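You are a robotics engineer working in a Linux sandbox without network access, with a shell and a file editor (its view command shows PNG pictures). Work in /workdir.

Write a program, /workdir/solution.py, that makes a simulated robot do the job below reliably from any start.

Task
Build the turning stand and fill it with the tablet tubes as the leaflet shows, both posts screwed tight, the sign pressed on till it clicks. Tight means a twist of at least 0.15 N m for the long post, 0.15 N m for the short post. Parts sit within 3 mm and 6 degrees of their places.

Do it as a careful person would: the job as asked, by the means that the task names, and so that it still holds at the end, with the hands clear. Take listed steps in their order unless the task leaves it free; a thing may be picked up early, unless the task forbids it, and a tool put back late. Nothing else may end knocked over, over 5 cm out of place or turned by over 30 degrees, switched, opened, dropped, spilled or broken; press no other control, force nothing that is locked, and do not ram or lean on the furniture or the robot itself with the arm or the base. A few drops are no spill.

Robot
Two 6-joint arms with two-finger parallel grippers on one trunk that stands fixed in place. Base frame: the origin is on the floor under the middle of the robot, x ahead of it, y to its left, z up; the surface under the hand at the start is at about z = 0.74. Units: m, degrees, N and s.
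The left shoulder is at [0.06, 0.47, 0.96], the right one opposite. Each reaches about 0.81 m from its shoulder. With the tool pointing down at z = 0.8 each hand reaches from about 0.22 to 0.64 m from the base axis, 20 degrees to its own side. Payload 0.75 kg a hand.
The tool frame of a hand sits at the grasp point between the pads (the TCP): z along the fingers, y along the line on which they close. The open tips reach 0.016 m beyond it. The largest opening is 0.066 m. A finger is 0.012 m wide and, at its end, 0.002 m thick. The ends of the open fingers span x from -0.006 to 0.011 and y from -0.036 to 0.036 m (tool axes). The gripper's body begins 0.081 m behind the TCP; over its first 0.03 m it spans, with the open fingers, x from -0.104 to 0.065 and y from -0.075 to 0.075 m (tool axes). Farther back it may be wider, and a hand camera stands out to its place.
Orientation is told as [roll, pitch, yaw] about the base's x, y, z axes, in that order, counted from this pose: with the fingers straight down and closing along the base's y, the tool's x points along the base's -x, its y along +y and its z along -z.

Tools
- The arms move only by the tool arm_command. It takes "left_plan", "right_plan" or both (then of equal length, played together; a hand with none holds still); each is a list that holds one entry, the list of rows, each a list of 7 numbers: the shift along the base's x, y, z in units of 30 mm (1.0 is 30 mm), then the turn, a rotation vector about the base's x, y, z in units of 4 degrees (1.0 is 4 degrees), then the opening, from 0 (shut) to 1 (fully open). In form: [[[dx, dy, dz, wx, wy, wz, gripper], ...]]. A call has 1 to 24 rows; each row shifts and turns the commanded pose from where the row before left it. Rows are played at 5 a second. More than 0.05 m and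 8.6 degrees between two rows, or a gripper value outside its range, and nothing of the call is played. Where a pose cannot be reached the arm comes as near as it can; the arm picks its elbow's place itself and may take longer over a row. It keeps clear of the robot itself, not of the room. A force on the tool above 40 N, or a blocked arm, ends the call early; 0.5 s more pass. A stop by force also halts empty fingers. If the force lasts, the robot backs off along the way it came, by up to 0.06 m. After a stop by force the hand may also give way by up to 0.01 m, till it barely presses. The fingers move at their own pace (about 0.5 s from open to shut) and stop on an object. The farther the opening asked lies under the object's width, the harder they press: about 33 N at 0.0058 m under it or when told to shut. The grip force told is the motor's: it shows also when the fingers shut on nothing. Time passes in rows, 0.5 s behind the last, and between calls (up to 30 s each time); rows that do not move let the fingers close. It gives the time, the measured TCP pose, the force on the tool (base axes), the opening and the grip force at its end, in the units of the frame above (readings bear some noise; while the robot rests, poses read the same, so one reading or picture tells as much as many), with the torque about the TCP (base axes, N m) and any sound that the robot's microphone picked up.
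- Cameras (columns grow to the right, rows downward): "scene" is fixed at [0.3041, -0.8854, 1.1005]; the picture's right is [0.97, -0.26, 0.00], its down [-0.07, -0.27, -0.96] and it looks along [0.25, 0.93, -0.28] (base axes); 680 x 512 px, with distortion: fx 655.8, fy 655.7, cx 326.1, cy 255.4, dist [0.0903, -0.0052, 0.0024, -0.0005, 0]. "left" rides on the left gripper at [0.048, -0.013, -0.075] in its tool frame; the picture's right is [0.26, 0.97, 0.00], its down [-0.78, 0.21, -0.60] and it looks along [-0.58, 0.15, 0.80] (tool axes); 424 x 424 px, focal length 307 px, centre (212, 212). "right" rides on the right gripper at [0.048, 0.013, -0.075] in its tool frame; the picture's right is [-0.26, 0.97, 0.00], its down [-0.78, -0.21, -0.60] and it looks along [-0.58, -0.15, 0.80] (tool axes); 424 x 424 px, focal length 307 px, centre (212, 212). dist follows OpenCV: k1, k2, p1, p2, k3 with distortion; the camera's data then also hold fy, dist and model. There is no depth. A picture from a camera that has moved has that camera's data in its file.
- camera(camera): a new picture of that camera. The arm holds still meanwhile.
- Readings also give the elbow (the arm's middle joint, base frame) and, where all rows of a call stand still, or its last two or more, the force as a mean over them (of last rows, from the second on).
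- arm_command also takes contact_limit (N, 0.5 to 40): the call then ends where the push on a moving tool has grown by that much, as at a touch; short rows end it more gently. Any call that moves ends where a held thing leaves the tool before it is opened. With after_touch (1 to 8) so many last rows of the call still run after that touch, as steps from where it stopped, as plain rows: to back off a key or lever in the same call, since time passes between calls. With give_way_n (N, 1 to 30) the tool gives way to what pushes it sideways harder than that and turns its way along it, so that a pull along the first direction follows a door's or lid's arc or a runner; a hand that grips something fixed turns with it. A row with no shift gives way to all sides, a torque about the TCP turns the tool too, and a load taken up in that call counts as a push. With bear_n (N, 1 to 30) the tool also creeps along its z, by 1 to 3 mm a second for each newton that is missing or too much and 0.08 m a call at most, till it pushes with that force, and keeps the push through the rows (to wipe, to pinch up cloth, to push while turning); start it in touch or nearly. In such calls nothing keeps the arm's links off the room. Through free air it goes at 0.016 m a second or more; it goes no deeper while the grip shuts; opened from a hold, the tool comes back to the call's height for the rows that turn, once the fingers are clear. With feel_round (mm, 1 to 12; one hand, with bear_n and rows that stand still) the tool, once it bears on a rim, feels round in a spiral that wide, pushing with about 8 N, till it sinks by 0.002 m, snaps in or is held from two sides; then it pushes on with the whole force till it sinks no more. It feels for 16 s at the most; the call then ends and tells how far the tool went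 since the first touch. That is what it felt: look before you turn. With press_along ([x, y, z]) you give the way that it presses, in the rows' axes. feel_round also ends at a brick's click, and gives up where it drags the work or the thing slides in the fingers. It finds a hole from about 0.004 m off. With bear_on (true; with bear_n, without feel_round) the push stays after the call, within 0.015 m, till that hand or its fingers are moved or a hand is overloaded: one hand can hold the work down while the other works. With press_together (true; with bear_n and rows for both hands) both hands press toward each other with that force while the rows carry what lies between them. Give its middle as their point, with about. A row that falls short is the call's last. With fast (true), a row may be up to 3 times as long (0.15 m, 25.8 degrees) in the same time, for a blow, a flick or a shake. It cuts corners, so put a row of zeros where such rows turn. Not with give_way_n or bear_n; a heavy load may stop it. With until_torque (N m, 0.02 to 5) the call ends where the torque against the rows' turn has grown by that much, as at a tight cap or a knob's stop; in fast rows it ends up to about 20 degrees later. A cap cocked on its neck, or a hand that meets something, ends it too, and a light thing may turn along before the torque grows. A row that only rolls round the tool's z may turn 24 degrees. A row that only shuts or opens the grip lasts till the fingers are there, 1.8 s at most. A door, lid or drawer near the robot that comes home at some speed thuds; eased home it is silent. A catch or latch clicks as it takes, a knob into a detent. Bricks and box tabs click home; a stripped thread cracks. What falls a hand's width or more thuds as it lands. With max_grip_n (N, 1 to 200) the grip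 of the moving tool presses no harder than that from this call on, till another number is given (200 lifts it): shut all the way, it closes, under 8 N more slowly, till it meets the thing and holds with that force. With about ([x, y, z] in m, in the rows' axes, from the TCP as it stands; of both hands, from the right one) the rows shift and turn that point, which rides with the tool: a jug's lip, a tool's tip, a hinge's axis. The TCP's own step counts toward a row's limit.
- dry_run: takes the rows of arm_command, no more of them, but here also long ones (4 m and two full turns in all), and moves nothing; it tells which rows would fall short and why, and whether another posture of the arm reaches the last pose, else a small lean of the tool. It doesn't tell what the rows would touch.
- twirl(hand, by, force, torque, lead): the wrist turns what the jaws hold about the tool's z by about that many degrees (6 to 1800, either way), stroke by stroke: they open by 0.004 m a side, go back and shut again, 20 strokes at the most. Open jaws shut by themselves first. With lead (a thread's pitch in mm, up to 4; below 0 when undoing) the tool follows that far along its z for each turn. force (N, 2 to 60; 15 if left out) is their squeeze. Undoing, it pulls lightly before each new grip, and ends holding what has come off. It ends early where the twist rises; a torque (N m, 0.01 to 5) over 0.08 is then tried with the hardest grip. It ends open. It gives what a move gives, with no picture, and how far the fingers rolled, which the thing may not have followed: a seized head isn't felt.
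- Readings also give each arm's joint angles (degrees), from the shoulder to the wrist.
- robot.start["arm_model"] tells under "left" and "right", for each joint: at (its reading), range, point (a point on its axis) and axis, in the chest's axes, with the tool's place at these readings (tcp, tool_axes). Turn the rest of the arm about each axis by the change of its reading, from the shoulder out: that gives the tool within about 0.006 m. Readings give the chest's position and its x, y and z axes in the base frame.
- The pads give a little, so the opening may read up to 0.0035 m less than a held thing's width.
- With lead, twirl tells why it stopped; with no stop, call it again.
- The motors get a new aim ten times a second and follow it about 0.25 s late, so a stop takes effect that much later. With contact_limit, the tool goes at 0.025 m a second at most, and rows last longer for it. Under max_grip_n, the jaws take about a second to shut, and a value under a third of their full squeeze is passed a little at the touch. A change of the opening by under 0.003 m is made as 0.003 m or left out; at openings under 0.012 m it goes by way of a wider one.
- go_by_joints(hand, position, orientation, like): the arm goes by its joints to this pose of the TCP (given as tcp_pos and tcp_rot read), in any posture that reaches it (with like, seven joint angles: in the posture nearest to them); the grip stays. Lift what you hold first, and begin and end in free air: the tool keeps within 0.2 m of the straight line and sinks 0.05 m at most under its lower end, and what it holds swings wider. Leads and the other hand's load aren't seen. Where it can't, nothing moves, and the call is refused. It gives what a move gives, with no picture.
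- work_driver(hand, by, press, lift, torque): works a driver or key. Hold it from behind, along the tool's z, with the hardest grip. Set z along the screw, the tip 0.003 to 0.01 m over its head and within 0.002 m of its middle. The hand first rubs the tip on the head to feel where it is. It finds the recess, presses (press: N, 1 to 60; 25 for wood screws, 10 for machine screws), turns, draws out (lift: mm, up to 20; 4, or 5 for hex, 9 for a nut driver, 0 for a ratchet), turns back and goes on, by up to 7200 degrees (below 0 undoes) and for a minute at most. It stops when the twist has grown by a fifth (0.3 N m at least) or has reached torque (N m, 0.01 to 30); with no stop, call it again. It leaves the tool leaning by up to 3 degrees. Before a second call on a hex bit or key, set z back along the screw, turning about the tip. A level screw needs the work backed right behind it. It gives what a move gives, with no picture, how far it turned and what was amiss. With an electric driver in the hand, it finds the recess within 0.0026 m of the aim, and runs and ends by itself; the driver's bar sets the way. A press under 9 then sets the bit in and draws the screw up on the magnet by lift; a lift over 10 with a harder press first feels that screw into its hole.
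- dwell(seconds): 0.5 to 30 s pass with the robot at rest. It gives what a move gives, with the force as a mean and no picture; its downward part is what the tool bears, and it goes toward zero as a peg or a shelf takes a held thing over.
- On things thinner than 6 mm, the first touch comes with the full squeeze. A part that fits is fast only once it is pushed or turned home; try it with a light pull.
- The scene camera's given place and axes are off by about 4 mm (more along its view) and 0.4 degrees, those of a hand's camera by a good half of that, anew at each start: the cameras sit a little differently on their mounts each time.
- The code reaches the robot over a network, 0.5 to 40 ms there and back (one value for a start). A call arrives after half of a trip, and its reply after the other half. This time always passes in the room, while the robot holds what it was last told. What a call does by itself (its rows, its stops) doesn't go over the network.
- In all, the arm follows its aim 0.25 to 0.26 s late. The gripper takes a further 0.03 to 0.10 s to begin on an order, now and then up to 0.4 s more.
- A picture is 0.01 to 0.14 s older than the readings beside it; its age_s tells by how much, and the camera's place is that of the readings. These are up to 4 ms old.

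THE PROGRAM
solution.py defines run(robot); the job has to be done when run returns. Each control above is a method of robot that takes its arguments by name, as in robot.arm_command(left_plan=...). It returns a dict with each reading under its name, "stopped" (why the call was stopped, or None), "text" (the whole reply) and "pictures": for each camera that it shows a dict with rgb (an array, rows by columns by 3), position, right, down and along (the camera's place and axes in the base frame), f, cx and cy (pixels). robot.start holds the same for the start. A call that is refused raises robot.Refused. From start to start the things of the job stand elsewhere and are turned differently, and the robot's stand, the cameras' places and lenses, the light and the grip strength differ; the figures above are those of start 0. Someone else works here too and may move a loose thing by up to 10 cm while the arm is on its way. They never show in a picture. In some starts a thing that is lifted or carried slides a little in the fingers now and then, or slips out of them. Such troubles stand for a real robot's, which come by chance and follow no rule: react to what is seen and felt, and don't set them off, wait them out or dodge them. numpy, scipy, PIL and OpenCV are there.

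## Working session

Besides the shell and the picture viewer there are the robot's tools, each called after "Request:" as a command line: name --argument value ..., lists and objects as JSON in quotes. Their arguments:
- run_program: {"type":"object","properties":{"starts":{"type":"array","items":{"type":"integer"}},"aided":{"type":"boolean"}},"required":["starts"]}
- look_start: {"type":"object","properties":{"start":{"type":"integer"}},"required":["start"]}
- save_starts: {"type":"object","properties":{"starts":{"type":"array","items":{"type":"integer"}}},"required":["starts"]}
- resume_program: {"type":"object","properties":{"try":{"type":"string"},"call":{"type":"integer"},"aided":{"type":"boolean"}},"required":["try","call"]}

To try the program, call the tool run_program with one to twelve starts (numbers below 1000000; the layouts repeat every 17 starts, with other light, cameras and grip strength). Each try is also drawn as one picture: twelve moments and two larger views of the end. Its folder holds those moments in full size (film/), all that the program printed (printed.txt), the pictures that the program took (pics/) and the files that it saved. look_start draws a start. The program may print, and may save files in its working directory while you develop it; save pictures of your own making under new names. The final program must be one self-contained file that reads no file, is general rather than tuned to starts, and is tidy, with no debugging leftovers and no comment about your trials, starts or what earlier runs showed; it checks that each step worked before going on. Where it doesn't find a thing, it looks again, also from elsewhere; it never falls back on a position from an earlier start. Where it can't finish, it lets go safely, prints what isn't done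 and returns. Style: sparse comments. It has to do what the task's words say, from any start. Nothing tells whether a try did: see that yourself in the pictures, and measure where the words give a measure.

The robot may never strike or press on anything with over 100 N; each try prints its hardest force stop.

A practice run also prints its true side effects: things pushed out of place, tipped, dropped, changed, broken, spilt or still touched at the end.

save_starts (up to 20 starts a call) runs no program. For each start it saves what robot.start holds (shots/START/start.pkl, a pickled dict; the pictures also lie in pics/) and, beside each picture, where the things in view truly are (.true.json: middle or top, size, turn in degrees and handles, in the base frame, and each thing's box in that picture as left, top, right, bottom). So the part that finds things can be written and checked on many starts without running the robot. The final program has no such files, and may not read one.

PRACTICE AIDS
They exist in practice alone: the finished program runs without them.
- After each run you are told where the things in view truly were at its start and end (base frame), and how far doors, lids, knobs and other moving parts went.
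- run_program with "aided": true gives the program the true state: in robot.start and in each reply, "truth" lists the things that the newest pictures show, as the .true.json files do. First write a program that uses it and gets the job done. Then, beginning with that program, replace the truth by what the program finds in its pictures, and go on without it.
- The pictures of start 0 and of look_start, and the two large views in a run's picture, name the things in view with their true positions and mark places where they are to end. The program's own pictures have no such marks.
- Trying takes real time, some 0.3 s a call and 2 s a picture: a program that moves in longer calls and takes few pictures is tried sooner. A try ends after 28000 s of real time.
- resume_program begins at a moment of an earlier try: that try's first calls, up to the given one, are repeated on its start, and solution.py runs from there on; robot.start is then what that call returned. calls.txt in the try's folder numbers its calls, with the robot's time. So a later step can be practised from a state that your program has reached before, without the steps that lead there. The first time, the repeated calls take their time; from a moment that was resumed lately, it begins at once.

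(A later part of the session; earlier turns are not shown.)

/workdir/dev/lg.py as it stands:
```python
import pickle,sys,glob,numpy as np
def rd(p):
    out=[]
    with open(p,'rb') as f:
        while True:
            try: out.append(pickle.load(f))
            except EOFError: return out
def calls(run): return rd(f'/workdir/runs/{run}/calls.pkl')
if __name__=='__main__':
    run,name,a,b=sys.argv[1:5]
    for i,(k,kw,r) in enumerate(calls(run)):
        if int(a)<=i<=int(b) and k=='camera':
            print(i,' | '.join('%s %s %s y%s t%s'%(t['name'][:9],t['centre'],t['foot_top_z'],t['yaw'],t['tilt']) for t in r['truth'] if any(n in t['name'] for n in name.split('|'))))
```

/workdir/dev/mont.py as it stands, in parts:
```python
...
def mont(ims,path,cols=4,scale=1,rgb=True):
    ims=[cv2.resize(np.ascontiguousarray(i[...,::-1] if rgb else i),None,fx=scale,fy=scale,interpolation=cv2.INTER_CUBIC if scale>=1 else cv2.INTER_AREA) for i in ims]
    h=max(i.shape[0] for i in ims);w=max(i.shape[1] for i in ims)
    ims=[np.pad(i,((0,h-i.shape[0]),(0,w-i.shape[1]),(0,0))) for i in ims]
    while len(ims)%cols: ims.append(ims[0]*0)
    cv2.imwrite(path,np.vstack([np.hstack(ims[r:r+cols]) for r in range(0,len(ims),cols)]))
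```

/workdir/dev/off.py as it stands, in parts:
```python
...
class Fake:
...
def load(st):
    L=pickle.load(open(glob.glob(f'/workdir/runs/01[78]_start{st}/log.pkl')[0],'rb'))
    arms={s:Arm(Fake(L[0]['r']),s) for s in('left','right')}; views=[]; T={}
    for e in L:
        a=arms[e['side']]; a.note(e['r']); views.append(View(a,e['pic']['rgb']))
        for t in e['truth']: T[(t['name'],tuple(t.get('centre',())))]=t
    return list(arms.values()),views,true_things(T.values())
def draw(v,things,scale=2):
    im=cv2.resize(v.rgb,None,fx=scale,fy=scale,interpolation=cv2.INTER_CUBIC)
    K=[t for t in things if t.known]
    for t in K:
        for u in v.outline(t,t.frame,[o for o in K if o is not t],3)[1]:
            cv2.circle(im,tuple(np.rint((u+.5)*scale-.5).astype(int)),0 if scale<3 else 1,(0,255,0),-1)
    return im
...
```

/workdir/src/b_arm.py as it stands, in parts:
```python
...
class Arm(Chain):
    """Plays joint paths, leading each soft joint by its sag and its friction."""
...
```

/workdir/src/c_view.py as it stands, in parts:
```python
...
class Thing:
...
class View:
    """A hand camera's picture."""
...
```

Request:
run_program --starts '[17,18,19,20,21,25,28,33]' --aided true

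```text
start 17: the program ran to its end; ended at 1161 s after 757 calls; force stops 0; side effects: none; picture: runs/020_start17/film.png
truly, at the start (base frame, m): stand foot middle [0.512, 0.004, 0.778], turned -90.0 degrees; brass bearing middle [0.497, 0.395, 0.745], turned -158.0 degrees; orange turntable middle [0.398, 0.285, 0.759], turned 85.0 degrees; orange tablet tube middle [0.625, -0.204, 0.782], turned 158.0 degrees; orange tablet tube middle [0.358, -0.178, 0.782], turned 165.0 degrees; orange tablet tube middle [0.41, -0.347, 0.782], turned -58.0 degrees; orange tablet tube middle [0.408, -0.115, 0.782], turned -83.0 degrees; orange tablet tube middle [0.331, -0.265, 0.782], turned 0.0 degrees; blue turntable middle [0.568, 0.207, 0.759], turned 90.0 degrees; blue tablet tube middle [0.508, -0.246, 0.782], turned 18.0 degrees; blue tablet tube middle [0.483, -0.105, 0.782], turned 172.0 degrees; blue tablet tube middle [0.625, -0.137, 0.782], turned 23.0 degrees; blue tablet tube middle [0.598, -0.345, 0.782], turned 9.0 degrees; blue tablet tube middle [0.446, -0.418, 0.782], turned -82.0 degrees; long post middle [0.537, 0.311, 0.809], turned -123.0 degrees; short post middle [0.652, 0.403, 0.784], turned 75.0 degrees
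truly, at the end (base frame, m): stand foot middle [0.369, 0.088, 0.778], turned -99.0 degrees; orange turntable middle [0.369, 0.088, 0.787], turned -133.0 degrees; orange tablet tube middle [0.331, 0.066, 0.815], turned 163.0 degrees; orange tablet tube middle [0.337, 0.119, 0.815], turned 106.0 degrees; orange tablet tube middle [0.377, 0.044, 0.815], turned -174.0 degrees; orange tablet tube middle [0.389, 0.129, 0.815], turned 98.0 degrees; orange tablet tube middle [0.414, 0.082, 0.815], turned -38.0 degrees; blue turntable middle [0.369, 0.088, 0.915], turned -129.0 degrees; blue tablet tube middle [0.386, 0.13, 0.944], turned -143.0 degrees; blue tablet tube middle [0.415, 0.085, 0.944], turned -9.0 degrees; blue tablet tube middle [0.332, 0.063, 0.944], turned 32.0 degrees; blue tablet tube middle [0.381, 0.044, 0.944], turned 106.0 degrees; blue tablet tube middle [0.335, 0.116, 0.944], turned -102.0 degrees; long post middle [0.369, 0.088, 0.876], turned -144.0 degrees; short post middle [0.369, 0.088, 0.979], turned 48.0 degrees; round offer sign middle [0.369, 0.088, 1.031], turned -126.0 degrees
Setback: the red sign is not where it was

start 18: the program ran to its end; ended at 1025 s after 653 calls; force stops 0; side effects: none; picture: runs/020_start18/film.png
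truly, at the start (base frame, m): stand foot middle [0.409, -0.106, 0.778], turned 97.0 degrees; brass bearing middle [0.635, 0.362, 0.745], turned 178.0 degrees; orange turntable middle [0.32, 0.161, 0.759], turned -87.0 degrees; orange tablet tube middle [0.35, -0.232, 0.782], turned 117.0 degrees; orange tablet tube middle [0.451, -0.482, 0.782], turned -180.0 degrees; orange tablet tube middle [0.264, -0.262, 0.782], turned 162.0 degrees; orange tablet tube middle [0.565, -0.217, 0.782], turned -171.0 degrees; orange tablet tube middle [0.286, -0.32, 0.782], turned -12.0 degrees; blue turntable middle [0.535, 0.108, 0.759], turned -25.0 degrees; blue tablet tube middle [0.347, -0.425, 0.782], turned 75.0 degrees; blue tablet tube middle [0.43, -0.345, 0.782], turned 122.0 degrees; blue tablet tube middle [0.426, -0.267, 0.782], turned 60.0 degrees; blue tablet tube middle [0.355, -0.376, 0.782], turned 1.0 degrees; blue tablet tube middle [0.548, -0.11, 0.782], turned -149.0 degrees; long post middle [0.464, 0.335, 0.809], turned -109.0 degrees; short post middle [0.273, 0.368, 0.784], turned -34.0 degrees
truly, at the end (base frame, m): stand foot middle [0.339, -0.059, 0.778], turned 100.0 degrees; orange turntable middle [0.339, -0.059, 0.787], turned -105.0 degrees; orange tablet tube middle [0.315, -0.097, 0.815], turned -136.0 degrees; orange tablet tube middle [0.296, -0.047, 0.815], turned -48.0 degrees; orange tablet tube middle [0.367, -0.094, 0.815], turned 52.0 degrees; orange tablet tube middle [0.381, -0.043, 0.815], turned -6.0 degrees; orange tablet tube middle [0.337, -0.015, 0.815], turned 24.0 degrees; blue turntable middle [0.34, -0.059, 0.915], turned -48.0 degrees; blue tablet tube middle [0.307, -0.089, 0.944], turned 46.0 degrees; blue tablet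 tube middle [0.302, -0.037, 0.944], turned 68.0 degrees; blue tablet tube middle [0.35, -0.015, 0.944], turned 122.0 degrees; blue tablet tube middle [0.357, -0.101, 0.944], turned 103.0 degrees; blue tablet tube middle [0.385, -0.055, 0.944], turned -48.0 degrees; long post middle [0.339, -0.059, 0.876], turned -138.0 degrees; short post middle [0.339, -0.059, 0.979], turned -160.0 degrees; round offer sign middle [0.339, -0.059, 1.031], turned 165.0 degrees

start 19: the program ran to its end; ended at 1400 s after 924 calls; force stops 0; side effects: none; picture: runs/020_start19/film.png
truly, at the start (base frame, m): stand foot middle [0.489, -0.146, 0.778], turned -92.0 degrees; brass bearing middle [0.367, 0.205, 0.745], turned 88.0 degrees; orange turntable middle [0.426, 0.064, 0.759], turned 76.0 degrees; orange tablet tube middle [0.465, -0.353, 0.782], turned 161.0 degrees; orange tablet tube middle [0.3, -0.407, 0.782], turned 178.0 degrees; orange tablet tube middle [0.317, -0.105, 0.782], turned 145.0 degrees; orange tablet tube middle [0.498, -0.427, 0.782], turned -116.0 degrees; orange tablet tube middle [0.648, -0.241, 0.782], turned 151.0 degrees; blue turntable middle [0.62, 0.064, 0.759], turned 122.0 degrees; blue tablet tube middle [0.373, -0.265, 0.782], turned -76.0 degrees; blue tablet tube middle [0.32, -0.286, 0.782], turned 120.0 degrees; blue tablet tube middle [0.373, -0.075, 0.782], turned -116.0 degrees; blue tablet tube middle [0.577, -0.269, 0.782], turned 80.0 degrees; blue tablet tube middle [0.488, -0.279, 0.782], turned 159.0 degrees; long post middle [0.601, 0.23, 0.809], turned -98.0 degrees; short post middle [0.726, 0.257, 0.784], turned -179.0 degrees
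truly, at the end (base frame, m): stand foot middle [0.348, 0.051, 0.778], turned -79.0 degrees; orange turntable middle [0.348, 0.051, 0.787], turned 88.0 degrees; orange tablet tube middle [0.313, 0.078, 0.815], turned 148.0 degrees; orange tablet tube middle [0.311, 0.025, 0.815], turned 9.0 degrees; orange tablet tube middle [0.363, 0.093, 0.815], turned 118.0 degrees; orange tablet tube middle [0.361, 0.008, 0.815], turned -67.0 degrees; orange tablet tube middle [0.393, 0.05, 0.815], turned -115.0 degrees; blue turntable middle [0.347, 0.051, 0.915], turned -50.0 degrees; blue tablet tube middle [0.392, 0.055, 0.944], turned 140.0 degrees; blue tablet tube middle [0.358, 0.095, 0.944], turned 103.0 degrees; blue tablet tube middle [0.313, 0.022, 0.944], turned 93.0 degrees; blue tablet tube middle [0.309, 0.075, 0.943], turned 95.0 degrees; long post middle [0.348, 0.051, 0.876], turned -138.0 degrees; short post middle [0.348, 0.051, 0.979], turned 142.0 degrees; round offer sign middle [0.348, 0.051, 1.031], turned -81.0 degrees; small lutein bottle middle [0.444, 0.42, 0.782], turned -125.0 degrees
Setback: the orange turntable slipped out
Setback: the right hand does not settle
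Setback: the right hand does not settle

start 20: the program crashed; ended at 188 s after 101 calls; force stops 0; side effects: spin foot is still touched; picture: runs/020_start20/film.png
truly, at the start (base frame, m): stand foot middle [0.559, -0.003, 0.778], turned -137.0 degrees; brass bearing middle [0.328, 0.438, 0.745], turned -9.0 degrees; orange turntable middle [0.357, 0.248, 0.759], turned -75.0 degrees; orange tablet tube middle [0.426, 0.026, 0.782], turned 109.0 degrees; orange tablet tube middle [0.384, -0.261, 0.782], turned 83.0 degrees; orange tablet tube middle [0.395, -0.332, 0.782], turned -77.0 degrees; orange tablet tube middle [0.425, -0.169, 0.782], turned 101.0 degrees; orange tablet tube middle [0.328, -0.047, 0.782], turned -13.0 degrees; blue turntable middle [0.574, 0.211, 0.759], turned -78.0 degrees; blue tablet tube middle [0.539, -0.205, 0.782], turned 70.0 degrees; blue tablet tube middle [0.355, -0.183, 0.782], turned -94.0 degrees; blue tablet tube middle [0.456, -0.382, 0.782], turned 123.0 degrees; blue tablet tube middle [0.455, -0.317, 0.782], turned -98.0 degrees; blue tablet tube middle [0.343, 0.027, 0.782], turned -140.0 degrees; long post middle [0.427, 0.376, 0.809], turned -81.0 degrees; short post middle [0.365, 0.368, 0.784], turned -34.0 degrees
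truly, at the end (base frame, m): stand foot middle [0.356, 0.086, 0.778], turned -141.0 degrees; brass bearing middle [0.328, 0.438, 0.745], turned -9.0 degrees; orange turntable middle [0.357, 0.248, 0.759], turned -75.0 degrees; orange tablet tube middle [0.416, -0.081, 0.782], turned 92.0 degrees; orange tablet tube middle [0.384, -0.261, 0.782], turned 83.0 degrees; orange tablet tube middle [0.395, -0.332, 0.782], turned -77.0 degrees; orange tablet tube middle [0.425, -0.169, 0.782], turned 101.0 degrees; orange tablet tube middle [0.328, -0.047, 0.782], turned -13.0 degrees; blue turntable middle [0.574, 0.211, 0.759], turned -78.0 degrees; blue tablet tube middle [0.539, -0.205, 0.782], turned 70.0 degrees; blue tablet tube middle [0.355, -0.183, 0.782], turned -94.0 degrees; blue tablet tube middle [0.456, -0.382, 0.782], turned 123.0 degrees; blue tablet tube middle [0.455, -0.317, 0.782], turned -98.0 degrees; blue tablet tube middle [0.315, -0.118, 0.782], turned -141.0 degrees; long post middle [0.427, 0.376, 0.809], turned -81.0 degrees; short post middle [0.365, 0.368, 0.784], turned -34.0 degrees
Traceback (most recent call last):
  File "solution.py", line 1581, in run
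    try: _run(spy)
         ~~~~^^^^^
  File "solution.py", line 1498, in run
    Job(robot).work()
    ~~~~~~~~~~~~~~~^^
  File "solution.py", line 1487, in work
    step()
    ~~~~^^
  File "solution.py", line 1526, in f
    try: return g(s,*a,**kw)
                ~^^^^^^^^^^^
  File "solution.py", line 1336, in place_foot
    self.let_go(stance.arm, Seat(None, self.site))
    ~~~~~~~~~~~^^^^^^^^^^^^^^^^^^^^^^^^^^^^^^^^^^^
  File "solution.py", line 1526, in f
    try: return g(s,*a,**kw)
                ~^^^^^^^^^^^
  File "solution.py", line 1166, in let_go
    arm.follow([arm.q], learn=False)
    ~~~~~~~~~~^^^^^^^^^^^^^^^^^^^^^^
  File "solution.py", line 248, in follow
    done = self.play(aims + aims[-1:], **options)
  File "solution.py", line 236, in play
    if self.note(self.robot.arm_command(**{self.side + "_plan": [rows[i:i + 24]]}, **options))["stopped"]:
                 ~~~~~~~~~~~~~~~~~~~~~~^^^^^^^^^^^^^^^^^^^^^^^^^^^^^^^^^^^^^^^^^^^^^^^^^^^^^^
  File "solution.py", line 1509, in f
    r=getattr(s.r,k)(**kw); _S['n']+=1; _S['t']=r.get('t',_S['t'])
Refused: row 1 steps farther than a row can; nothing moved

start 21: the program crashed; ended at 183 s after 94 calls; force stops 0; side effects: spin foot is still touched; picture: runs/020_start21/film.png
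truly, at the start (base frame, m): stand foot middle [0.559, -0.011, 0.778], turned -87.0 degrees; brass bearing middle [0.411, 0.376, 0.745], turned -97.0 degrees; orange turntable middle [0.474, 0.183, 0.759], turned -84.0 degrees; orange tablet tube middle [0.396, 0.013, 0.782], turned -12.0 degrees; orange tablet tube middle [0.673, -0.168, 0.782], turned 150.0 degrees; orange tablet tube middle [0.463, -0.128, 0.782], turned 37.0 degrees; orange tablet tube middle [0.611, -0.395, 0.782], turned -117.0 degrees; orange tablet tube middle [0.668, -0.02, 0.782], turned 33.0 degrees; blue turntable middle [0.663, 0.149, 0.759], turned 94.0 degrees; blue tablet tube middle [0.357, -0.085, 0.782], turned 66.0 degrees; blue tablet tube middle [0.498, -0.292, 0.782], turned 104.0 degrees; blue tablet tube middle [0.445, -0.067, 0.782], turned 10.0 degrees; blue tablet tube middle [0.381, -0.389, 0.782], turned 149.0 degrees; blue tablet tube middle [0.605, -0.173, 0.782], turned 24.0 degrees; long post middle [0.683, 0.309, 0.809], turned -79.0 degrees; short post middle [0.349, 0.22, 0.784], turned 162.0 degrees
truly, at the end (base frame, m): stand foot middle [0.45, 0.056, 0.778], turned -95.0 degrees; orange turntable middle [0.473, 0.239, 0.759], turned -79.0 degrees; orange tablet tube middle [0.362, -0.199, 0.782], turned -26.0 degrees; orange tablet tube middle [0.673, -0.168, 0.782], turned 150.0 degrees; orange tablet tube middle [0.463, -0.128, 0.782], turned 37.0 degrees; orange tablet tube middle [0.611, -0.395, 0.782], turned -117.0 degrees; orange tablet tube middle [0.668, -0.02, 0.782], turned 33.0 degrees; blue turntable middle [0.663, 0.149, 0.759], turned 94.0 degrees; blue tablet tube middle [0.357, -0.085, 0.782], turned 66.0 degrees; blue tablet tube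 middle [0.498, -0.292, 0.782], turned 104.0 degrees; blue tablet tube middle [0.445, -0.067, 0.782], turned 10.0 degrees; blue tablet tube middle [0.381, -0.389, 0.782], turned 149.0 degrees; blue tablet tube middle [0.605, -0.173, 0.782], turned 24.0 degrees; long post middle [0.683, 0.309, 0.809], turned -79.0 degrees; short post middle [0.349, 0.22, 0.784], turned 162.0 degrees; round offer sign middle [0.555, 0.354, 0.762], turned -154.0 degrees
Traceback (most recent call last):
  File "solution.py", line 1581, in run
    try: _run(spy)
         ~~~~^^^^^
  File "solution.py", line 1498, in run
    Job(robot).work()
    ~~~~~~~~~~~~~~~^^
  File "solution.py", line 1487, in work
    step()
    ~~~~^^
  File "solution.py", line 1526, in f
    try: return g(s,*a,**kw)
                ~^^^^^^^^^^^
  File "solution.py", line 1336, in place_foot
    self.let_go(stance.arm, Seat(None, self.site))
    ~~~~~~~~~~~^^^^^^^^^^^^^^^^^^^^^^^^^^^^^^^^^^^
  File "solution.py", line 1526, in f
    try: return g(s,*a,**kw)
                ~^^^^^^^^^^^
  File "solution.py", line 1166, in let_go
    arm.follow([arm.q], learn=False)
    ~~~~~~~~~~^^^^^^^^^^^^^^^^^^^^^^
  File "solution.py", line 248, in follow
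    done = self.play(aims + aims[-1:], **options)
  File "solution.py", line 236, in play
    if self.note(self.robot.arm_command(**{self.side + "_plan": [rows[i:i + 24]]}, **options))["stopped"]:
                 ~~~~~~~~~~~~~~~~~~~~~~^^^^^^^^^^^^^^^^^^^^^^^^^^^^^^^^^^^^^^^^^^^^^^^^^^^^^^
  File "solution.py", line 1509, in f
    r=getattr(s.r,k)(**kw); _S['n']+=1; _S['t']=r.get('t',_S['t'])
Refused: row 1 steps farther than a row can; nothing moved

start 25: the program ran to its end; ended at 1264 s after 853 calls; force stops 0; side effects: spin orange on the floor; picture: runs/020_start25/film.png
truly, at the start (base frame, m): stand foot middle [0.375, -0.08, 0.778], turned 154.0 degrees; brass bearing middle [0.433, 0.347, 0.745], turned -4.0 degrees; orange turntable middle [0.364, 0.122, 0.759], turned -95.0 degrees; orange tablet tube middle [0.407, -0.269, 0.782], turned 40.0 degrees; orange tablet tube middle [0.507, -0.185, 0.782], turned 84.0 degrees; orange tablet tube middle [0.341, -0.343, 0.782], turned 13.0 degrees; orange tablet tube middle [0.504, -0.122, 0.782], turned 67.0 degrees; orange tablet tube middle [0.626, 0.014, 0.782], turned 178.0 degrees; blue turntable middle [0.573, 0.136, 0.759], turned -72.0 degrees; blue tablet tube middle [0.325, -0.452, 0.782], turned 111.0 degrees; blue tablet tube middle [0.412, -0.499, 0.782], turned 93.0 degrees; blue tablet tube middle [0.403, -0.335, 0.782], turned -70.0 degrees; blue tablet tube middle [0.576, -0.112, 0.782], turned -93.0 degrees; blue tablet tube middle [0.579, -0.252, 0.782], turned -25.0 degrees; long post middle [0.582, 0.268, 0.809], turned -115.0 degrees; short post middle [0.35, 0.347, 0.784], turned -60.0 degrees
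truly, at the end (base frame, m): stand foot middle [0.345, -0.046, 0.778], turned 157.0 degrees; orange turntable middle [0.345, -0.047, 0.787], turned -115.0 degrees; orange tablet tube middle [0.315, -0.079, 0.815], turned 160.0 degrees; orange tablet tube middle [0.389, -0.037, 0.815], turned -156.0 degrees; orange tablet tube middle [0.368, -0.086, 0.815], turned 162.0 degrees; orange tablet tube middle [0.35, -0.002, 0.815], turned 80.0 degrees; blue turntable middle [0.345, -0.046, 0.915], turned -104.0 degrees; blue tablet tube middle [0.322, -0.084, 0.944], turned 171.0 degrees; blue tablet tube middle [0.302, -0.036, 0.944], turned 71.0 degrees; blue tablet tube middle [0.375, -0.08, 0.944], turned 36.0 degrees; blue tablet tube middle [0.342, -0.002, 0.944], turned -46.0 degrees; blue tablet tube middle [0.387, -0.029, 0.944], turned -26.0 degrees; long post middle [0.345, -0.046, 0.876], turned -143.0 degrees; short post middle [0.345, -0.046, 0.979], turned 175.0 degrees; round offer sign middle [0.345, -0.046, 1.031], turned -166.0 degrees; small lutein bottle middle [0.444, 0.47, 0.782], turned -125.0 degrees
Setback: the right arm was stopped: out of reach

start 28: the program ran to its end; ended at 1244 s after 822 calls; force stops 0; side effects: none; picture: runs/020_start28/film.png
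truly, at the start (base frame, m): stand foot middle [0.366, 0.083, 0.778], turned 134.0 degrees; brass bearing middle [0.558, 0.503, 0.745], turned -57.0 degrees; orange turntable middle [0.334, 0.32, 0.759], turned -170.0 degrees; orange tablet tube middle [0.374, -0.191, 0.782], turned -81.0 degrees; orange tablet tube middle [0.366, -0.13, 0.782], turned -99.0 degrees; orange tablet tube middle [0.545, 0.027, 0.782], turned 80.0 degrees; orange tablet tube middle [0.606, -0.189, 0.782], turned 63.0 degrees; orange tablet tube middle [0.439, -0.23, 0.782], turned -93.0 degrees; blue turntable middle [0.537, 0.281, 0.759], turned 92.0 degrees; blue tablet tube middle [0.328, -0.298, 0.782], turned -11.0 degrees; blue tablet tube middle [0.561, -0.048, 0.782], turned 21.0 degrees; blue tablet tube middle [0.597, 0.179, 0.782], turned -177.0 degrees; blue tablet tube middle [0.434, -0.091, 0.782], turned 161.0 degrees; blue tablet tube middle [0.492, -0.139, 0.782], turned -111.0 degrees; long post middle [0.478, 0.393, 0.809], turned -88.0 degrees; short post middle [0.544, 0.417, 0.784], turned -144.0 degrees
truly, at the end (base frame, m): stand foot middle [0.364, 0.086, 0.778], turned 134.0 degrees; orange turntable middle [0.364, 0.086, 0.787], turned 99.0 degrees; orange tablet tube middle [0.332, 0.053, 0.815], turned -119.0 degrees; orange tablet tube middle [0.323, 0.106, 0.815], turned -74.0 degrees; orange tablet tube middle [0.408, 0.094, 0.815], turned -75.0 degrees; orange tablet tube middle [0.384, 0.046, 0.815], turned 145.0 degrees; orange tablet tube middle [0.37, 0.131, 0.815], turned -179.0 degrees; blue turntable middle [0.364, 0.086, 0.915], turned 68.0 degrees; blue tablet tube middle [0.341, 0.125, 0.944], turned 102.0 degrees; blue tablet tube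 middle [0.406, 0.07, 0.944], turned 81.0 degrees; blue tablet tube middle [0.394, 0.121, 0.944], turned 17.0 degrees; blue tablet tube middle [0.362, 0.041, 0.944], turned -171.0 degrees; blue tablet tube middle [0.321, 0.076, 0.944], turned -96.0 degrees; long post middle [0.364, 0.086, 0.876], turned -115.0 degrees; short post middle [0.364, 0.086, 0.979], turned 176.0 degrees; round offer sign middle [0.364, 0.086, 1.031], turned 21.0 degrees
Setback: the blue tube does not go in

start 33: the program ran to its end; ended at 1475 s after 970 calls; force stops 3, the hardest at 40 N; side effects: none; picture: runs/020_start33/film.png
truly, at the start (base frame, m): stand foot middle [0.51, -0.076, 0.778], turned 84.0 degrees; brass bearing middle [0.572, 0.407, 0.745], turned -130.0 degrees; orange turntable middle [0.397, 0.177, 0.759], turned -93.0 degrees; orange tablet tube middle [0.527, -0.211, 0.782], turned -122.0 degrees; orange tablet tube middle [0.554, -0.267, 0.782], turned -140.0 degrees; orange tablet tube middle [0.437, -0.441, 0.782], turned -72.0 degrees; orange tablet tube middle [0.355, -0.244, 0.782], turned -110.0 degrees; orange tablet tube middle [0.413, -0.288, 0.782], turned 141.0 degrees; blue turntable middle [0.667, 0.182, 0.759], turned -84.0 degrees; blue tablet tube middle [0.344, -0.018, 0.782], turned 154.0 degrees; blue tablet tube middle [0.586, -0.438, 0.782], turned 128.0 degrees; blue tablet tube middle [0.486, 0.063, 0.782], turned -161.0 degrees; blue tablet tube middle [0.449, -0.229, 0.782], turned 160.0 degrees; blue tablet tube middle [0.369, -0.471, 0.782], turned -175.0 degrees; long post middle [0.532, 0.288, 0.809], turned -99.0 degrees; short post middle [0.458, 0.284, 0.784], turned -95.0 degrees
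truly, at the end (base frame, m): stand foot middle [0.396, -0.078, 0.778], turned 69.0 degrees; orange turntable middle [0.396, -0.078, 0.787], turned -113.0 degrees; orange tablet tube middle [0.354, -0.061, 0.815], turned -131.0 degrees; orange tablet tube middle [0.439, -0.068, 0.815], turned -20.0 degrees; orange tablet tube middle [0.366, -0.112, 0.815], turned -130.0 degrees; orange tablet tube middle [0.399, -0.033, 0.815], turned 14.0 degrees; orange tablet tube middle [0.419, -0.116, 0.815], turned 6.0 degrees; blue turntable middle [0.396, -0.079, 0.915], turned -40.0 degrees; blue tablet tube middle [0.4, -0.034, 0.944], turned 90.0 degrees; blue tablet tube middle [0.354, -0.062, 0.944], turned -89.0 degrees; blue tablet tube middle [0.367, -0.113, 0.944], turned -76.0 degrees; blue tablet tube middle [0.44, -0.068, 0.944], turned -44.0 degrees; blue tablet tube middle [0.42, -0.117, 0.944], turned -54.0 degrees; long post middle [0.396, -0.078, 0.876], turned -133.0 degrees; short post middle [0.396, -0.078, 0.979], turned -173.0 degrees; round offer sign middle [0.396, -0.078, 1.031], turned -88.0 degrees
Setback: the left arm was stopped: stopped in row 8 (left hand): the force on the tool passed its limit at 40 N (the readings are from after the stop); the commanded pose is now the measured one
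Setback: there is no place to set the brass bearing down
Setback: there is no place to set the brass bearing down
Setback: the orange tube does not go in
Setback: the right arm was stopped: out of reach
```

View /workdir/runs/020_start17/film.png

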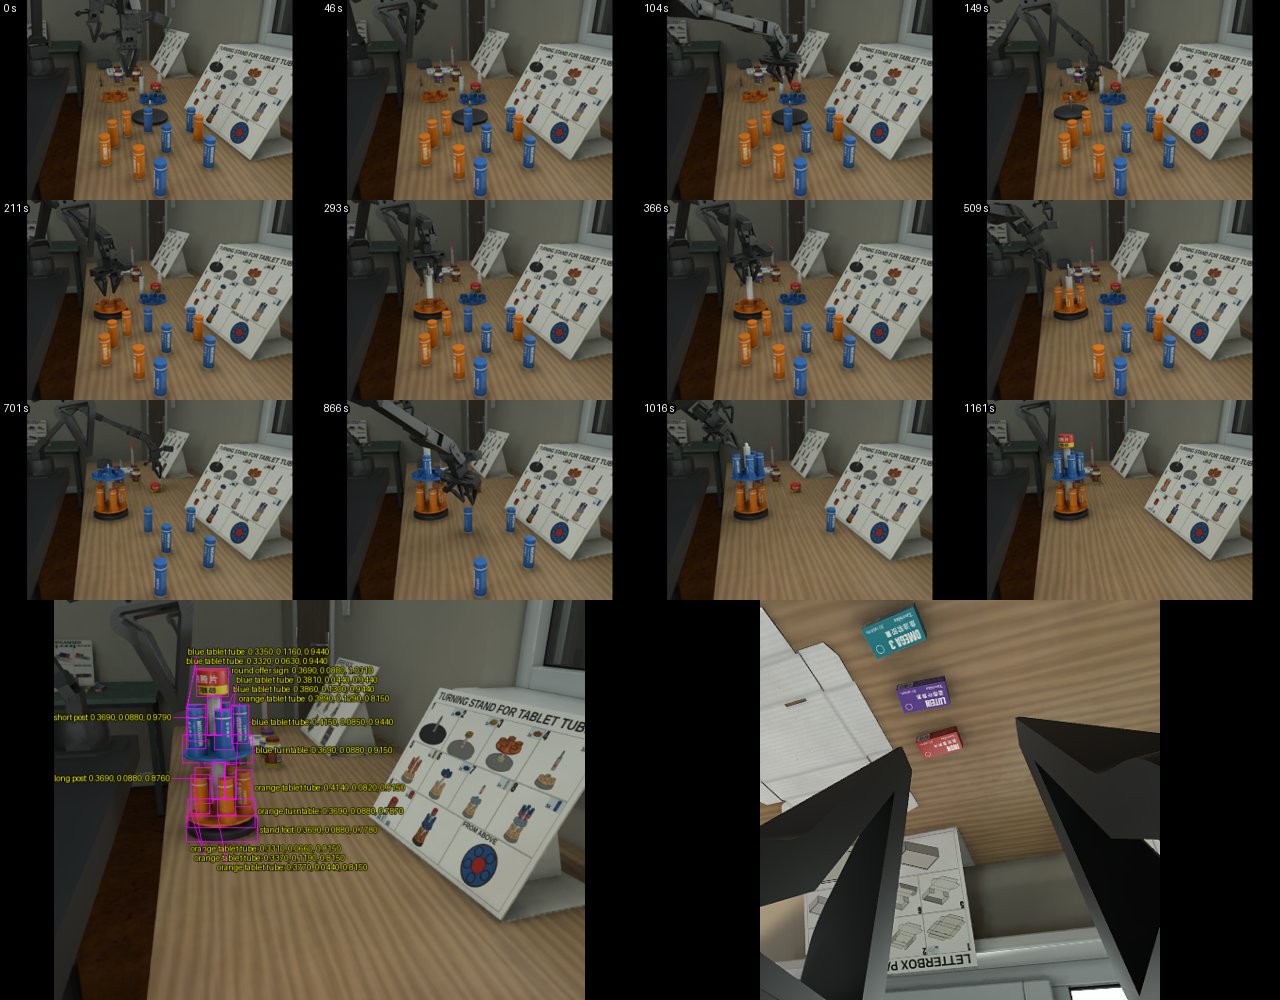

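```bash
cd /workdir/runs; for s in 17 18 19 20 21 25 28 33; do echo "== $s"; grep -E "SETBACK|>>|END|search" 020_start$s/log.txt | cut -c1-170; done
```

```text
== 17
1086 #699     SETBACK the red sign is not where it was
1089 #701   search
1150 #751      >> None heard snap
1161 #757  END cpu 56
== 18
 982 #621        >> stopped in row 3 (left hand): it sank and bears again, or is held from two sides; the commanded pose is now th heard None
1014 #647      >> None heard snap
1025 #653  END cpu 53
== 19
 115 #53        >> stopped in row 8 (right hand): the held thing left the tool; the commanded pose is now the measured one heard None
 115 #53     SETBACK the orange turntable slipped out
 119 #56   search
 628 #387     SETBACK the right hand does not settle
 832 #531        >> stopped in row 3 (left hand): it sank and bears again, or is held from two sides; the commanded pose is now th heard None
 840 #533        >> stopped in row 3 (left hand): it sank and bears again, or is held from two sides; the commanded pose is now th heard None
1089 #707        >> stopped in row 3 (right hand): it sank and bears again, or is held from two sides; the commanded pose is now t heard None
1275 #839     SETBACK the right hand does not settle
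1388 #918      >> None heard snap
1400 #924  END cpu 72
== 20
 188 #100  END cpu 17
== 21
 183 #93  END cpu 16
== 25
 511 #322         >> None heard thud
 514 #323         >> None heard thud
 844 #554   SETBACK the right arm was stopped: out of reach
1216 #818        >> stopped in row 3 (left hand): it sank and bears again, or is held from two sides; the commanded pose is now th heard None
1252 #847      >> None heard snap
1264 #853  END cpu 65
== 28
 942 #616     SETBACK the blue tube does not go in
1233 #816      >> None heard snap
1244 #822  END cpu 64
== 33
 183 #93        >> stopped in row 3 (left hand): it sank and bears again, or is held from two sides; the commanded pose is now th heard None
 196 #95        >> stopped in row 3 (left hand): it sank and bears again, or is held from two sides; the commanded pose is now th heard None
 202 #97        >> stopped in row 3 (left hand): it sank and bears again, or is held from two sides; the commanded pose is now th heard None
 204 #99        >> stopped in row 8 (left hand): the force on the tool passed its limit at 40 N (the readings are from after the  heard None
 204 #99     SETBACK the left arm was stopped: stopped in row 8 (left hand): the force on the tool passed its limit at 40 N (the readings are from after the stop); the co
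 208 #101      >> stopped in row 9 (left hand): the force on the tool passed its limit at 40 N (the readings are from after the  heard None
 208 #102   SETBACK there is no place to set the brass bearing down
 211 #104      >> stopped in row 9 (left hand): the force on the tool passed its limit at 40 N (the readings are from after the  heard None
 211 #105   search
 228 #114   SETBACK there is no place to set the brass bearing down
 596 #343     SETBACK the orange tube does not go in
1426 #932        >> stopped in row 3 (left hand): it sank and bears again, or is held from two sides; the commanded pose is now th heard None
1445 #943   SETBACK the right arm was stopped: out of reach
1464 #964      >> None heard snap
1475 #970  END cpu 76
```

```bash
cd /workdir/runs; awk -F'#' '{split($2,a," "); if (a[1]>=292 && a[1]<=332) print}' 020_start25/log.txt | cut -c1-260; echo; awk -F'#' '{split($2,a," "); if (a[1]>=540 && a[1]<=560) print}' 020_start25/log.txt | cut -c1-220
```

```text
 451 #292     look r 3 orange turntable 0.75/185 d0.1 err[-2.1 -0.2  0.6] tilt 0/0.4|orange tube3 0.73/77 d2.7 err[ 1.8 -4.8  0.5] tilt 7/1.8
 452 #294     look r 3 orange turntable 0.75/188 d0.0 err[-2.1 -0.2  0.6] tilt 0/0.3|orange tube3 0.70/80 d2.6 err[ 2.9 -5.8  0.0] tilt 9/1.9
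 453 #295     align 10 [ 1.2 -2.3 -1.4] [ 1.1 -0.3 -1.3] [ 0.3 -1.4 -0.1] [ 0.8 -1.0  0.9] [ 0.7  1.0  0.9] [-0.3 -1.6  0.7] [-1.3 -0.3  0.6] [-0.7 -0.2  0.4] [-0.4 -0.1  0.2] [-0.2 -0.2 -0.1]
 455 #296     line err [ 0.2  0.2  5.5] F [-2.0 -3.9  5.6] w 27.5
 472 #298     look r 3 orange tube3 0.56/83 d2.2 err[ 2.7 -6.4  0.9] tilt 9/1.4
 474 #299     line err [-2.2  2.7 -2.4] F [ 1.7  1.3 -3.1] w 27.5
 474 #301     look r 3 orange tube3 0.53/87 d5.0 err[ 3.7 -8.7 -0.2] tilt 9/4.7
 476 #303     look r 3 orange turntable 0.73/171 d0.2 err[-2.3 -0.4  0.6] tilt 0/0.2|orange tube3 0.47/97 d6.8 err[  5.5 -11.1  -4.0] tilt 14/4.0
 478 #306     look r 3 orange turntable 0.75/150 d0.1 err[-2.3 -0.3  0.6] tilt 0/0.3|orange tube3 0.39/106 d0.2 err[  6.2 -10.7  -4.5] tilt 18/0.1
 478 #306     align 3 [ 1.6 -4.6 -3.8] [ 1.0 -1.4 -0.2] [-0.3  0.5  0.0]
 480 #307     line err [ 0.7 -0.3  2.9] F [ 0.7  1.2  4.8] w 27.5
 482 #308     line err [  2.2   2.1  14.8] F [-0.5 -3.5 15.0] w 27.5
 499 #310     look r 3 orange tube3 0.35/100 d0.6 err[  5.8 -10.7  -4.0] tilt 18/1.2
 501 #311     line err [-3.3 -6.7 -5.8] F [-0.4  1.2 -4.8] w 27.5
 502 #313     look r 3 orange tube3 0.42/99 d3.8 err[  7.8 -12.1  -4.5] tilt 18/2.6
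 504 #315     look r 3 orange turntable 0.79/126 d0.1 err[-2.0 -0.0  0.6] tilt 0/0.4|orange tube3 0.40/104 d4.2 err[  8.4 -13.3  -6.0] tilt 20/3.7
 505 #317     look r 3 orange turntable 0.81/107 d0.1 err[-2.0 -0.1  0.5] tilt 0/0.5|orange tube3 0.28/86 d0.3 err[  8.5 -13.2  -7.5] tilt 23/0.7
 505 #317     align 2 [ 1.0 -3.1 -0.4] [ 0.1 -0.2  0.2]
 507 #318     line err [ 0.1 -0.1 -0.2] F [-1.1  1.2  1.8] w 27.5
 509 #319     line err [ 0.4  1.8  1.0] F [-0.4  1.5  3.2] w 27.5
 509 #320     look r 3 orange tube3 0.33/54 d0.4 err[  8.4 -12.4  -7.6] tilt 23/0.5
 509 #320     let_go right ->orange turntable [301.7 -28.7 771.8]
 511 #322         >> None heard thud
 514 #323         >> None heard thud
 516 #325      look r 3 orange tube3 0.39/50 d0.2 err[-202.6   93.3   32.3] tilt 0/0.4
 516 #325   carry orange tube5 right tilt 26 cost 0.5 ->orange turntable [366.5 -84.7 772.4]
 516 #325    take orange tube5 right 
 526 #329     look r 5 orange tube5 0.87/76 d0.0 err[-2.0 -0.1  0.5] tilt 0/0.0
 530 #331     look r 4 orange tube5 0.77/113 d0.1 err[-2.1 -0.1  0.5] tilt 0/0.0

 825 #544     look l 5 white long post - d0.0 err[-2.1  0.1 -1.0] tilt 0/0.1|white short post 0.72/146 d0.3 err[-0.9 -0.8 -2.1] tilt 0/0.1
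 825 #544     align 17 [-0.7 -0.3 -2.5] [ 1.0  1.3 -2.7] [ 0.9  1.8 -2.4] [-0.6  0.3 -1.9] [-0.8  0.1 -1.6] [-0.9 -0.1 -1.3] [-0.9 -0.2  1.1] [-1.0 -0.1  0.9] [-1.0 -0.0  0.9] [-0.6 -0.9  0.6] [-0.9  0.4 -2.0] [ 1.1 -0.8
 827 #545     line err [ 0.4 -0.7  3.7] F [ 3.9 -4.9  3.0] w 23.2
 827 #546     look l 4 white short post 0.74/146 d0.1 err[-1.6 -0.6 -1.9] tilt 1/0.3
 827 #546     let_go left ->white long post [343.0 -45.8 934.0]
 834 #551      look l 6 
 834 #551  screw white short post
 844 #554   look r 4 white short post 0.75/99 d0.4 err[-1.7  0.6 -0.9] tilt 0/0.1
 844 #554   SETBACK the right arm was stopped: out of reach
 844 #554  recover
 844 #555   look r 4 
 844 #555  screw white short post
 846 #557   look r 4 white short post 0.71/104 d0.0 err[-1.6  0.6 -0.9] tilt 0/0.1
 848 #559   look r 4 white short post 0.68/124 d0.1 err[-1.6  0.5 -1.0] tilt 0/0.0
```

```bash
cd /workdir; cat > dev/sl.sh <<'EOF'
#!/bin/bash
# sl.sh RUN from to : slice of the log
awk -F'#' -v a=$2 -v b=$3 '{split($2,x," "); if (x[1]>=a && x[1]<=b) print}' /workdir/runs/$1/log.txt | sed -e 's/  */ /g; s/orange/o/g; s/blue/b/g; s/white //g; s/black //g; s/brass //g; s/turntable/deck/g' | cut -c1-${4:-230}
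EOF
chmod +x dev/sl.sh; dev/sl.sh 020_start33 60 125; cat dev/mont.py
```

```text
 130 #60 look r 5 
 130 #60 mount bearing foot 
 130 #60 carry bearing left tilt 35 cost 1.8 ->foot [ 409.0 -125.9 758.0]
 130 #60 take bearing left 
 139 #63 look l 2 bearing 0.88/133 d0.3 err[ 2.6 3.6 0.0] tilt 0/0.0
 141 #65 look l 1 bearing 0.88/159 d0.2 err[ 2.6 3.4 0.0] tilt 0/0.0
 143 #67 look l 1 bearing 0.86/167 d0.0 err[ 2.6 3.4 0.0] tilt 0/0.0
 143 #67 align 0
 148 #70 look l 1 bearing 0.79/114 d0.5 err[ 2.3 2.5 0.2] tilt 1/0.7
 148 #70 put left ->foot [ 409.0 -125.9 758.0]
 155 #73 look l 6 bearing 0.90/113 d0.9 err[ 3.6 2.7 1.0] tilt 0/0.3
 159 #75 look l 8 foot 0.86/95 d0.2 err[ 4.2 2.7 0.2] tilt 0/0.0|bearing 0.93/113 d0.5 err[ 3.3 3.3 0.9] tilt 0/0.3
 165 #82 look l 7 foot 0.87/99 d0.1 err[ 4.2 2.8 0.2] tilt 0/0.0|bearing 0.92/113 d0.2 err[ 3.0 3.6 0.8] tilt 0/0.1
 166 #84 look l 7 foot 0.88/90 d0.0 err[ 4.2 2.8 0.2] tilt 0/0.0|bearing 0.93/113 d0.1 err[ 2.7 3.9 0.9] tilt 0/0.1
 166 #84 align 8 [-1.9 -1.4 1.9] [-1.8 -0.3 -1.4] [-0.9 -0.1 -1.0] [-1.3 0.1 -1.9] [ 0.4 1.1 -1.6] [ 0.8 0.6 -0.6] [ 0.8 -0.1 1.6] [ 0.5 0.0 -0.0]
 168 #85 line err [ 0.2 -0.2 3.4] F [ 0.7 -1.9 2.3] w 34.8
 170 #86 line err [ 0.1 -0.3 6.8] F [-0.7 2.4 5.4] w 34.8
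 170 #87 look l 6 bearing 0.91/101 d1.2 err[ 3.0 3.9 1.3] tilt 5/4.7
 172 #88 line err [-1.2 -0.1 -2.4] F [ 0.1 1.5 -5.6] w 34.8
 172 #89 look l 8 bearing 0.92/112 d0.2 err[ 2.9 3.7 0.5] tilt 6/5.6
 174 #91 look l 7 foot 0.82/98 d0.1 err[ 3.1 3.0 0.2] tilt 0/0.0|bearing 0.92/112 d0.4 err[ 3.2 3.2 0.9] tilt 0/0.3
 174 #91 align 0
 177 #92 line err [ 1.3 -0.2 4.4] F [ 0.9 -2.6 2.3] w 34.8
 183 #93 >> stopped in row 3 (left hand): it sank and bears again, or is held from two sides; the commanded pose is now th heard None
 184 #94 line err [ 1.5 -1.3 6.2] F [-8.7 15.3 1.1] w 34.2
 196 #95 >> stopped in row 3 (left hand): it sank and bears again, or is held from two sides; the commanded pose is now th heard None
 199 #96 line err [ 2.2 -3.1 14.5] F [-4.2 9.6 8.3] w 34.1
 202 #97 >> stopped in row 3 (left hand): it sank and bears again, or is held from two sides; the commanded pose is now th heard None
 202 #98 look l 4 bearing 0.88/62 d6.0 err[ 2.5 2.8 0.6] tilt 7/6.3
 204 #99 >> stopped in row 8 (left hand): the force on the tool passed its limit at 40 N (the readings are from after the heard None
 204 #99 line err [ -4.6 8.3 -55.1] F [ 0.6 -2.6 1.1] w 34.1
 204 #99 SETBACK the left arm was stopped: stopped in row 8 (left hand): the force on the tool passed its limit at 40 N (the readings are from after the stop); the commanded pose is now the measured one
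 204 #99 recover
 208 #101 >> stopped in row 9 (left hand): the force on the tool passed its limit at 40 N (the readings are from after the heard None
 208 #102 look l 5 bearing 0.70/102 d0.8 err[ 2.4 3.6 0.3] tilt 7/7.1|foot 0.31/149 d0.0 err[ 14.9 -17.5 0.2] tilt 0/0.0
 208 #102 SETBACK there is no place to set the bearing down
 208 #102 recover
 211 #104 >> stopped in row 9 (left hand): the force on the tool passed its limit at 40 N (the readings are from after the heard None
 211 #105 look l 5 bearing 0.70/110 d0.6 err[ 1.9 3.1 0.1] tilt 7/6.8|foot 0.25/141 d0.0 err[ 19.9 -28.6 0.2] tilt 0/0.0
 211 #105 search
 223 #110 look r 5 
 225 #112 look r 10 
 228 #114 look r 8 
 228 #114 SETBACK there is no place to set the bearing down
 228 #114 recover
 232 #116 look r 12 
 232 #116 put left ->None [ 381.6 60.0 740.0]
 242 #120 look l 4 bearing 0.96/111 d0.9 err[ 2.0 2.7 0.3] tilt 2/1.3
 245 #122 look l 3 bearing 0.95/111 d0.4 err[ 2.3 3.0 -0.1] tilt 1/0.6
 247 #123 line err [ 1.5 -2.6 4.0] F [-3.0 5.5 7.0] w 34.1
 247 #123 let_go left ->None [ 381.6 60.0 740.0]
import cv2,numpy as np
def mont(ims,path,cols=4,scale=1,rgb=True):
    ims=[cv2.resize(np.ascontiguousarray(i[...,::-1] if rgb else i),None,fx=scale,fy=scale,interpolation=cv2.INTER_CUBIC if scale>=1 else cv2.INTER_AREA) for i in ims]
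    h=max(i.shape[0] for i in ims);w=max(i.shape[1] for i in ims)
    ims=[np.pad(i,((0,h-i.shape[0]),(0,w-i.shape[1]),(0,0))) for i in ims]
    while len(ims)%cols: ims.append(ims[0]*0)
    cv2.imwrite(path,np.vstack([np.hstack(ims[r:r+cols]) for r in range(0,len(ims),cols)]))
```

```bash
cd /workdir; dev/sl.sh 020_start25 262 293 200; cat > dev/lk.py <<'EOF'
# lk.py RUN n n n : pictures of looks with the believed outlines
from off import *
from lg import rd
START=pickle.load(open('/workdir/runs/017_start17/log.pkl','rb'))[0]['r']
def look(run,n,L={}):
    if run not in L: L[run]={l[0]:l for l in rd(f'/workdir/runs/{run}/looks.pkl')}
    _,side,q,w,err,T=L[run][n][:6]
    a=Arm(Fake(START),side); a.q,a.width,a.errors=q,w,err
    v=View(a,cv2.imread(f'/workdir/runs/{run}/pics/{n:03d}_{side}.png')[...,::-1].copy())
    th=[]
    for k,c,F in T: t=Thing(k,c); t.offset=F; th.append(t)
    return v,th
if __name__=='__main__':
    ns=list(map(int,sys.argv[2:])); sc=float(os.environ.get('SC',.6 if len(ns)>2 else .9))
    mont([draw(*look(sys.argv[1],n)) for n in ns],'/workdir/v/a.png',min(3,len(ns)),sc)
EOF
cd dev; python3 lk.py 020_start25 277 279 283 292 303 317
```

```text
 428 #265 look r 3 o deck 0.72/251 d0.0 err[-1.1 -0.2 0.6] tilt 0/0.2|o tube3 0.81/67 d2.4 err[-1.2 -0.7 -0.5] tilt 1/1.6
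 431 #269 look r 3 o deck 0.74/242 d0.0 err[-1.1 -0.2 0.6] tilt 0/0.3|o tube3 0.84/66 d2.2 err[-1.0 0.6 -0.4] tilt 2/1.5
 433 #272 look r 3 o deck 0.72/253 d0.0 err[-1.1 -0.2 0.6] tilt 0/0.3|o tube3 0.83/67 d2.4 err[-0.9 -0.6 -0.5] tilt 1/1.5
 438 #277 align 14 [-1.3 1.8 0.7] [-0.7 1.1 0.6] [-0.7 0.8 0.4] [-0.3 0.0 -0.0] [-0.3 0.2 -3.3] [-0.6 -1.3 -3.0] [ 0.1 0.2 -0.9] [-0.5 -0.5 0.6] [-0.2 0.0 0.7] [-1.3 -0.2 -0.6] [-1.4 -0.3 -0.5] [ 0.4 
 440 #278 line err [-0.4 0.8 3.9] F [ 1.2 4.0 6.8] w 27.5
 440 #279 look r 3 o tube3 0.77/54 d2.0 err[-0.1 -1.4 -1.0] tilt 3/1.1
 442 #280 line err [ 0.2 -1.2 -0.6] F [ 1.9 4.4 -3.5] w 27.5
 442 #281 look r 3 o tube3 0.79/70 d1.1 err[ 0.2 -2.2 -0.6] tilt 2/1.8
 444 #283 look r 3 o deck 0.74/190 d0.1 err[-1.9 -0.1 0.6] tilt 0/0.4|o tube3 0.79/71 d1.5 err[ 0.6 -2.2 -0.5] tilt 4/1.1
 450 #290 look r 3 o deck 0.77/191 d0.1 err[-2.0 -0.2 0.6] tilt 0/0.4|o tube3 0.78/75 d2.9 err[ 0.7 -3.8 -0.3] tilt 5/1.9
 451 #292 look r 3 o deck 0.75/185 d0.1 err[-2.1 -0.2 0.6] tilt 0/0.4|o tube3 0.73/77 d2.7 err[ 1.8 -4.8 0.5] tilt 7/1.8Traceback (most recent call last):
  File "/workdir/dev/lk.py", line 15, in <module>
    mont([draw(*look(sys.argv[1],n)) for n in ns],'/workdir/v/a.png',min(3,len(ns)),sc)
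                ~~~~^^^^^^^^^^^^^^^
  File "/workdir/dev/lk.py", line 7, in look
    _,side,q,w,err,T=L[run][n][:6]
                     ~~~~~~^^^
KeyError: 277
```

```bash
cd /workdir; dev/sl.sh 020_start25 238 264 200; cd dev; python3 lk.py 020_start25 272 279 283 292 303 317
```

```text
 387 #238 roll -6 tw 0.19 [-1.5 -3.9 0.2] w 23.2
 388 #239 roll 0 tw 0.29 [-2.5 -5.2 -0.4] w 23.2
 389 #240 roll 2 tw 0.31 [ 2.4 3.8 0.3] w 23.2
 390 #241 roll 4 tw 0.34 [-3.8 -5.4 0.3] w 23.2
 390 #242 roll 6 tw 0.35 [ 2.4 2.0 0.4] w 23.2
 392 #244 look r 4 
 397 #247 look r 7 
 397 #247 fill o deck
 397 #247 carry o tube3 right tilt -18 cost 0.1 ->o deck [302.3 -26.8 772.3]
 397 #247 take o tube3 right 
 403 #249 look r 5 o tube3 0.94/44 d0.0 err[-3.2 0.8 0.5] tilt 0/0.0
 406 #251 look r 3 o tube3 0.86/92 d0.0 err[-3.1 0.8 0.5] tilt 0/0.0
 409 #253 look r 3 o tube3 0.83/110 d0.0 err[-3.1 0.8 0.5] tilt 0/0.0
 409 #253 align 0
 414 #256 look r 2 o tube3 0.79/62 d0.7 err[-2.8 0.3 0.1] tilt 0/0.4
 414 #256 put right ->o deck [302.3 -26.8 772.3]
 422 #259 look r 3 o tube3 0.72/65 d0.5 err[-1.6 -0.1 -0.0] tilt 0/0.1
 425 #261 look r 3 o deck 0.73/256 d0.0 err[-1.1 -0.2 0.6] tilt 0/0.2|o tube3 0.80/66 d0.5 err[-1.0 -0.1 -0.5] tilt 1/0.3[ WARN:0@0.231] global loadsave.cpp:275 findDecoder imread_('/workdir/runs/020_start25/pics/272_right.png'): can't open/read file: check file path/integrity
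Traceback (most recent call last):
  File "/workdir/dev/lk.py", line 15, in <module>
    mont([draw(*look(sys.argv[1],n)) for n in ns],'/workdir/v/a.png',min(3,len(ns)),sc)
                ~~~~^^^^^^^^^^^^^^^
  File "/workdir/dev/lk.py", line 9, in look
    v=View(a,cv2.imread(f'/workdir/runs/{run}/pics/{n:03d}_{side}.png')[...,::-1].copy())
             ~~~~~~~~~~~~~~~~~~~~~~~~~~~~~~~~~~~~~~~~~~~~~~~~~~~~~~~~~~^^^^^^^^^^
TypeError: 'NoneType' object is not subscriptable
```

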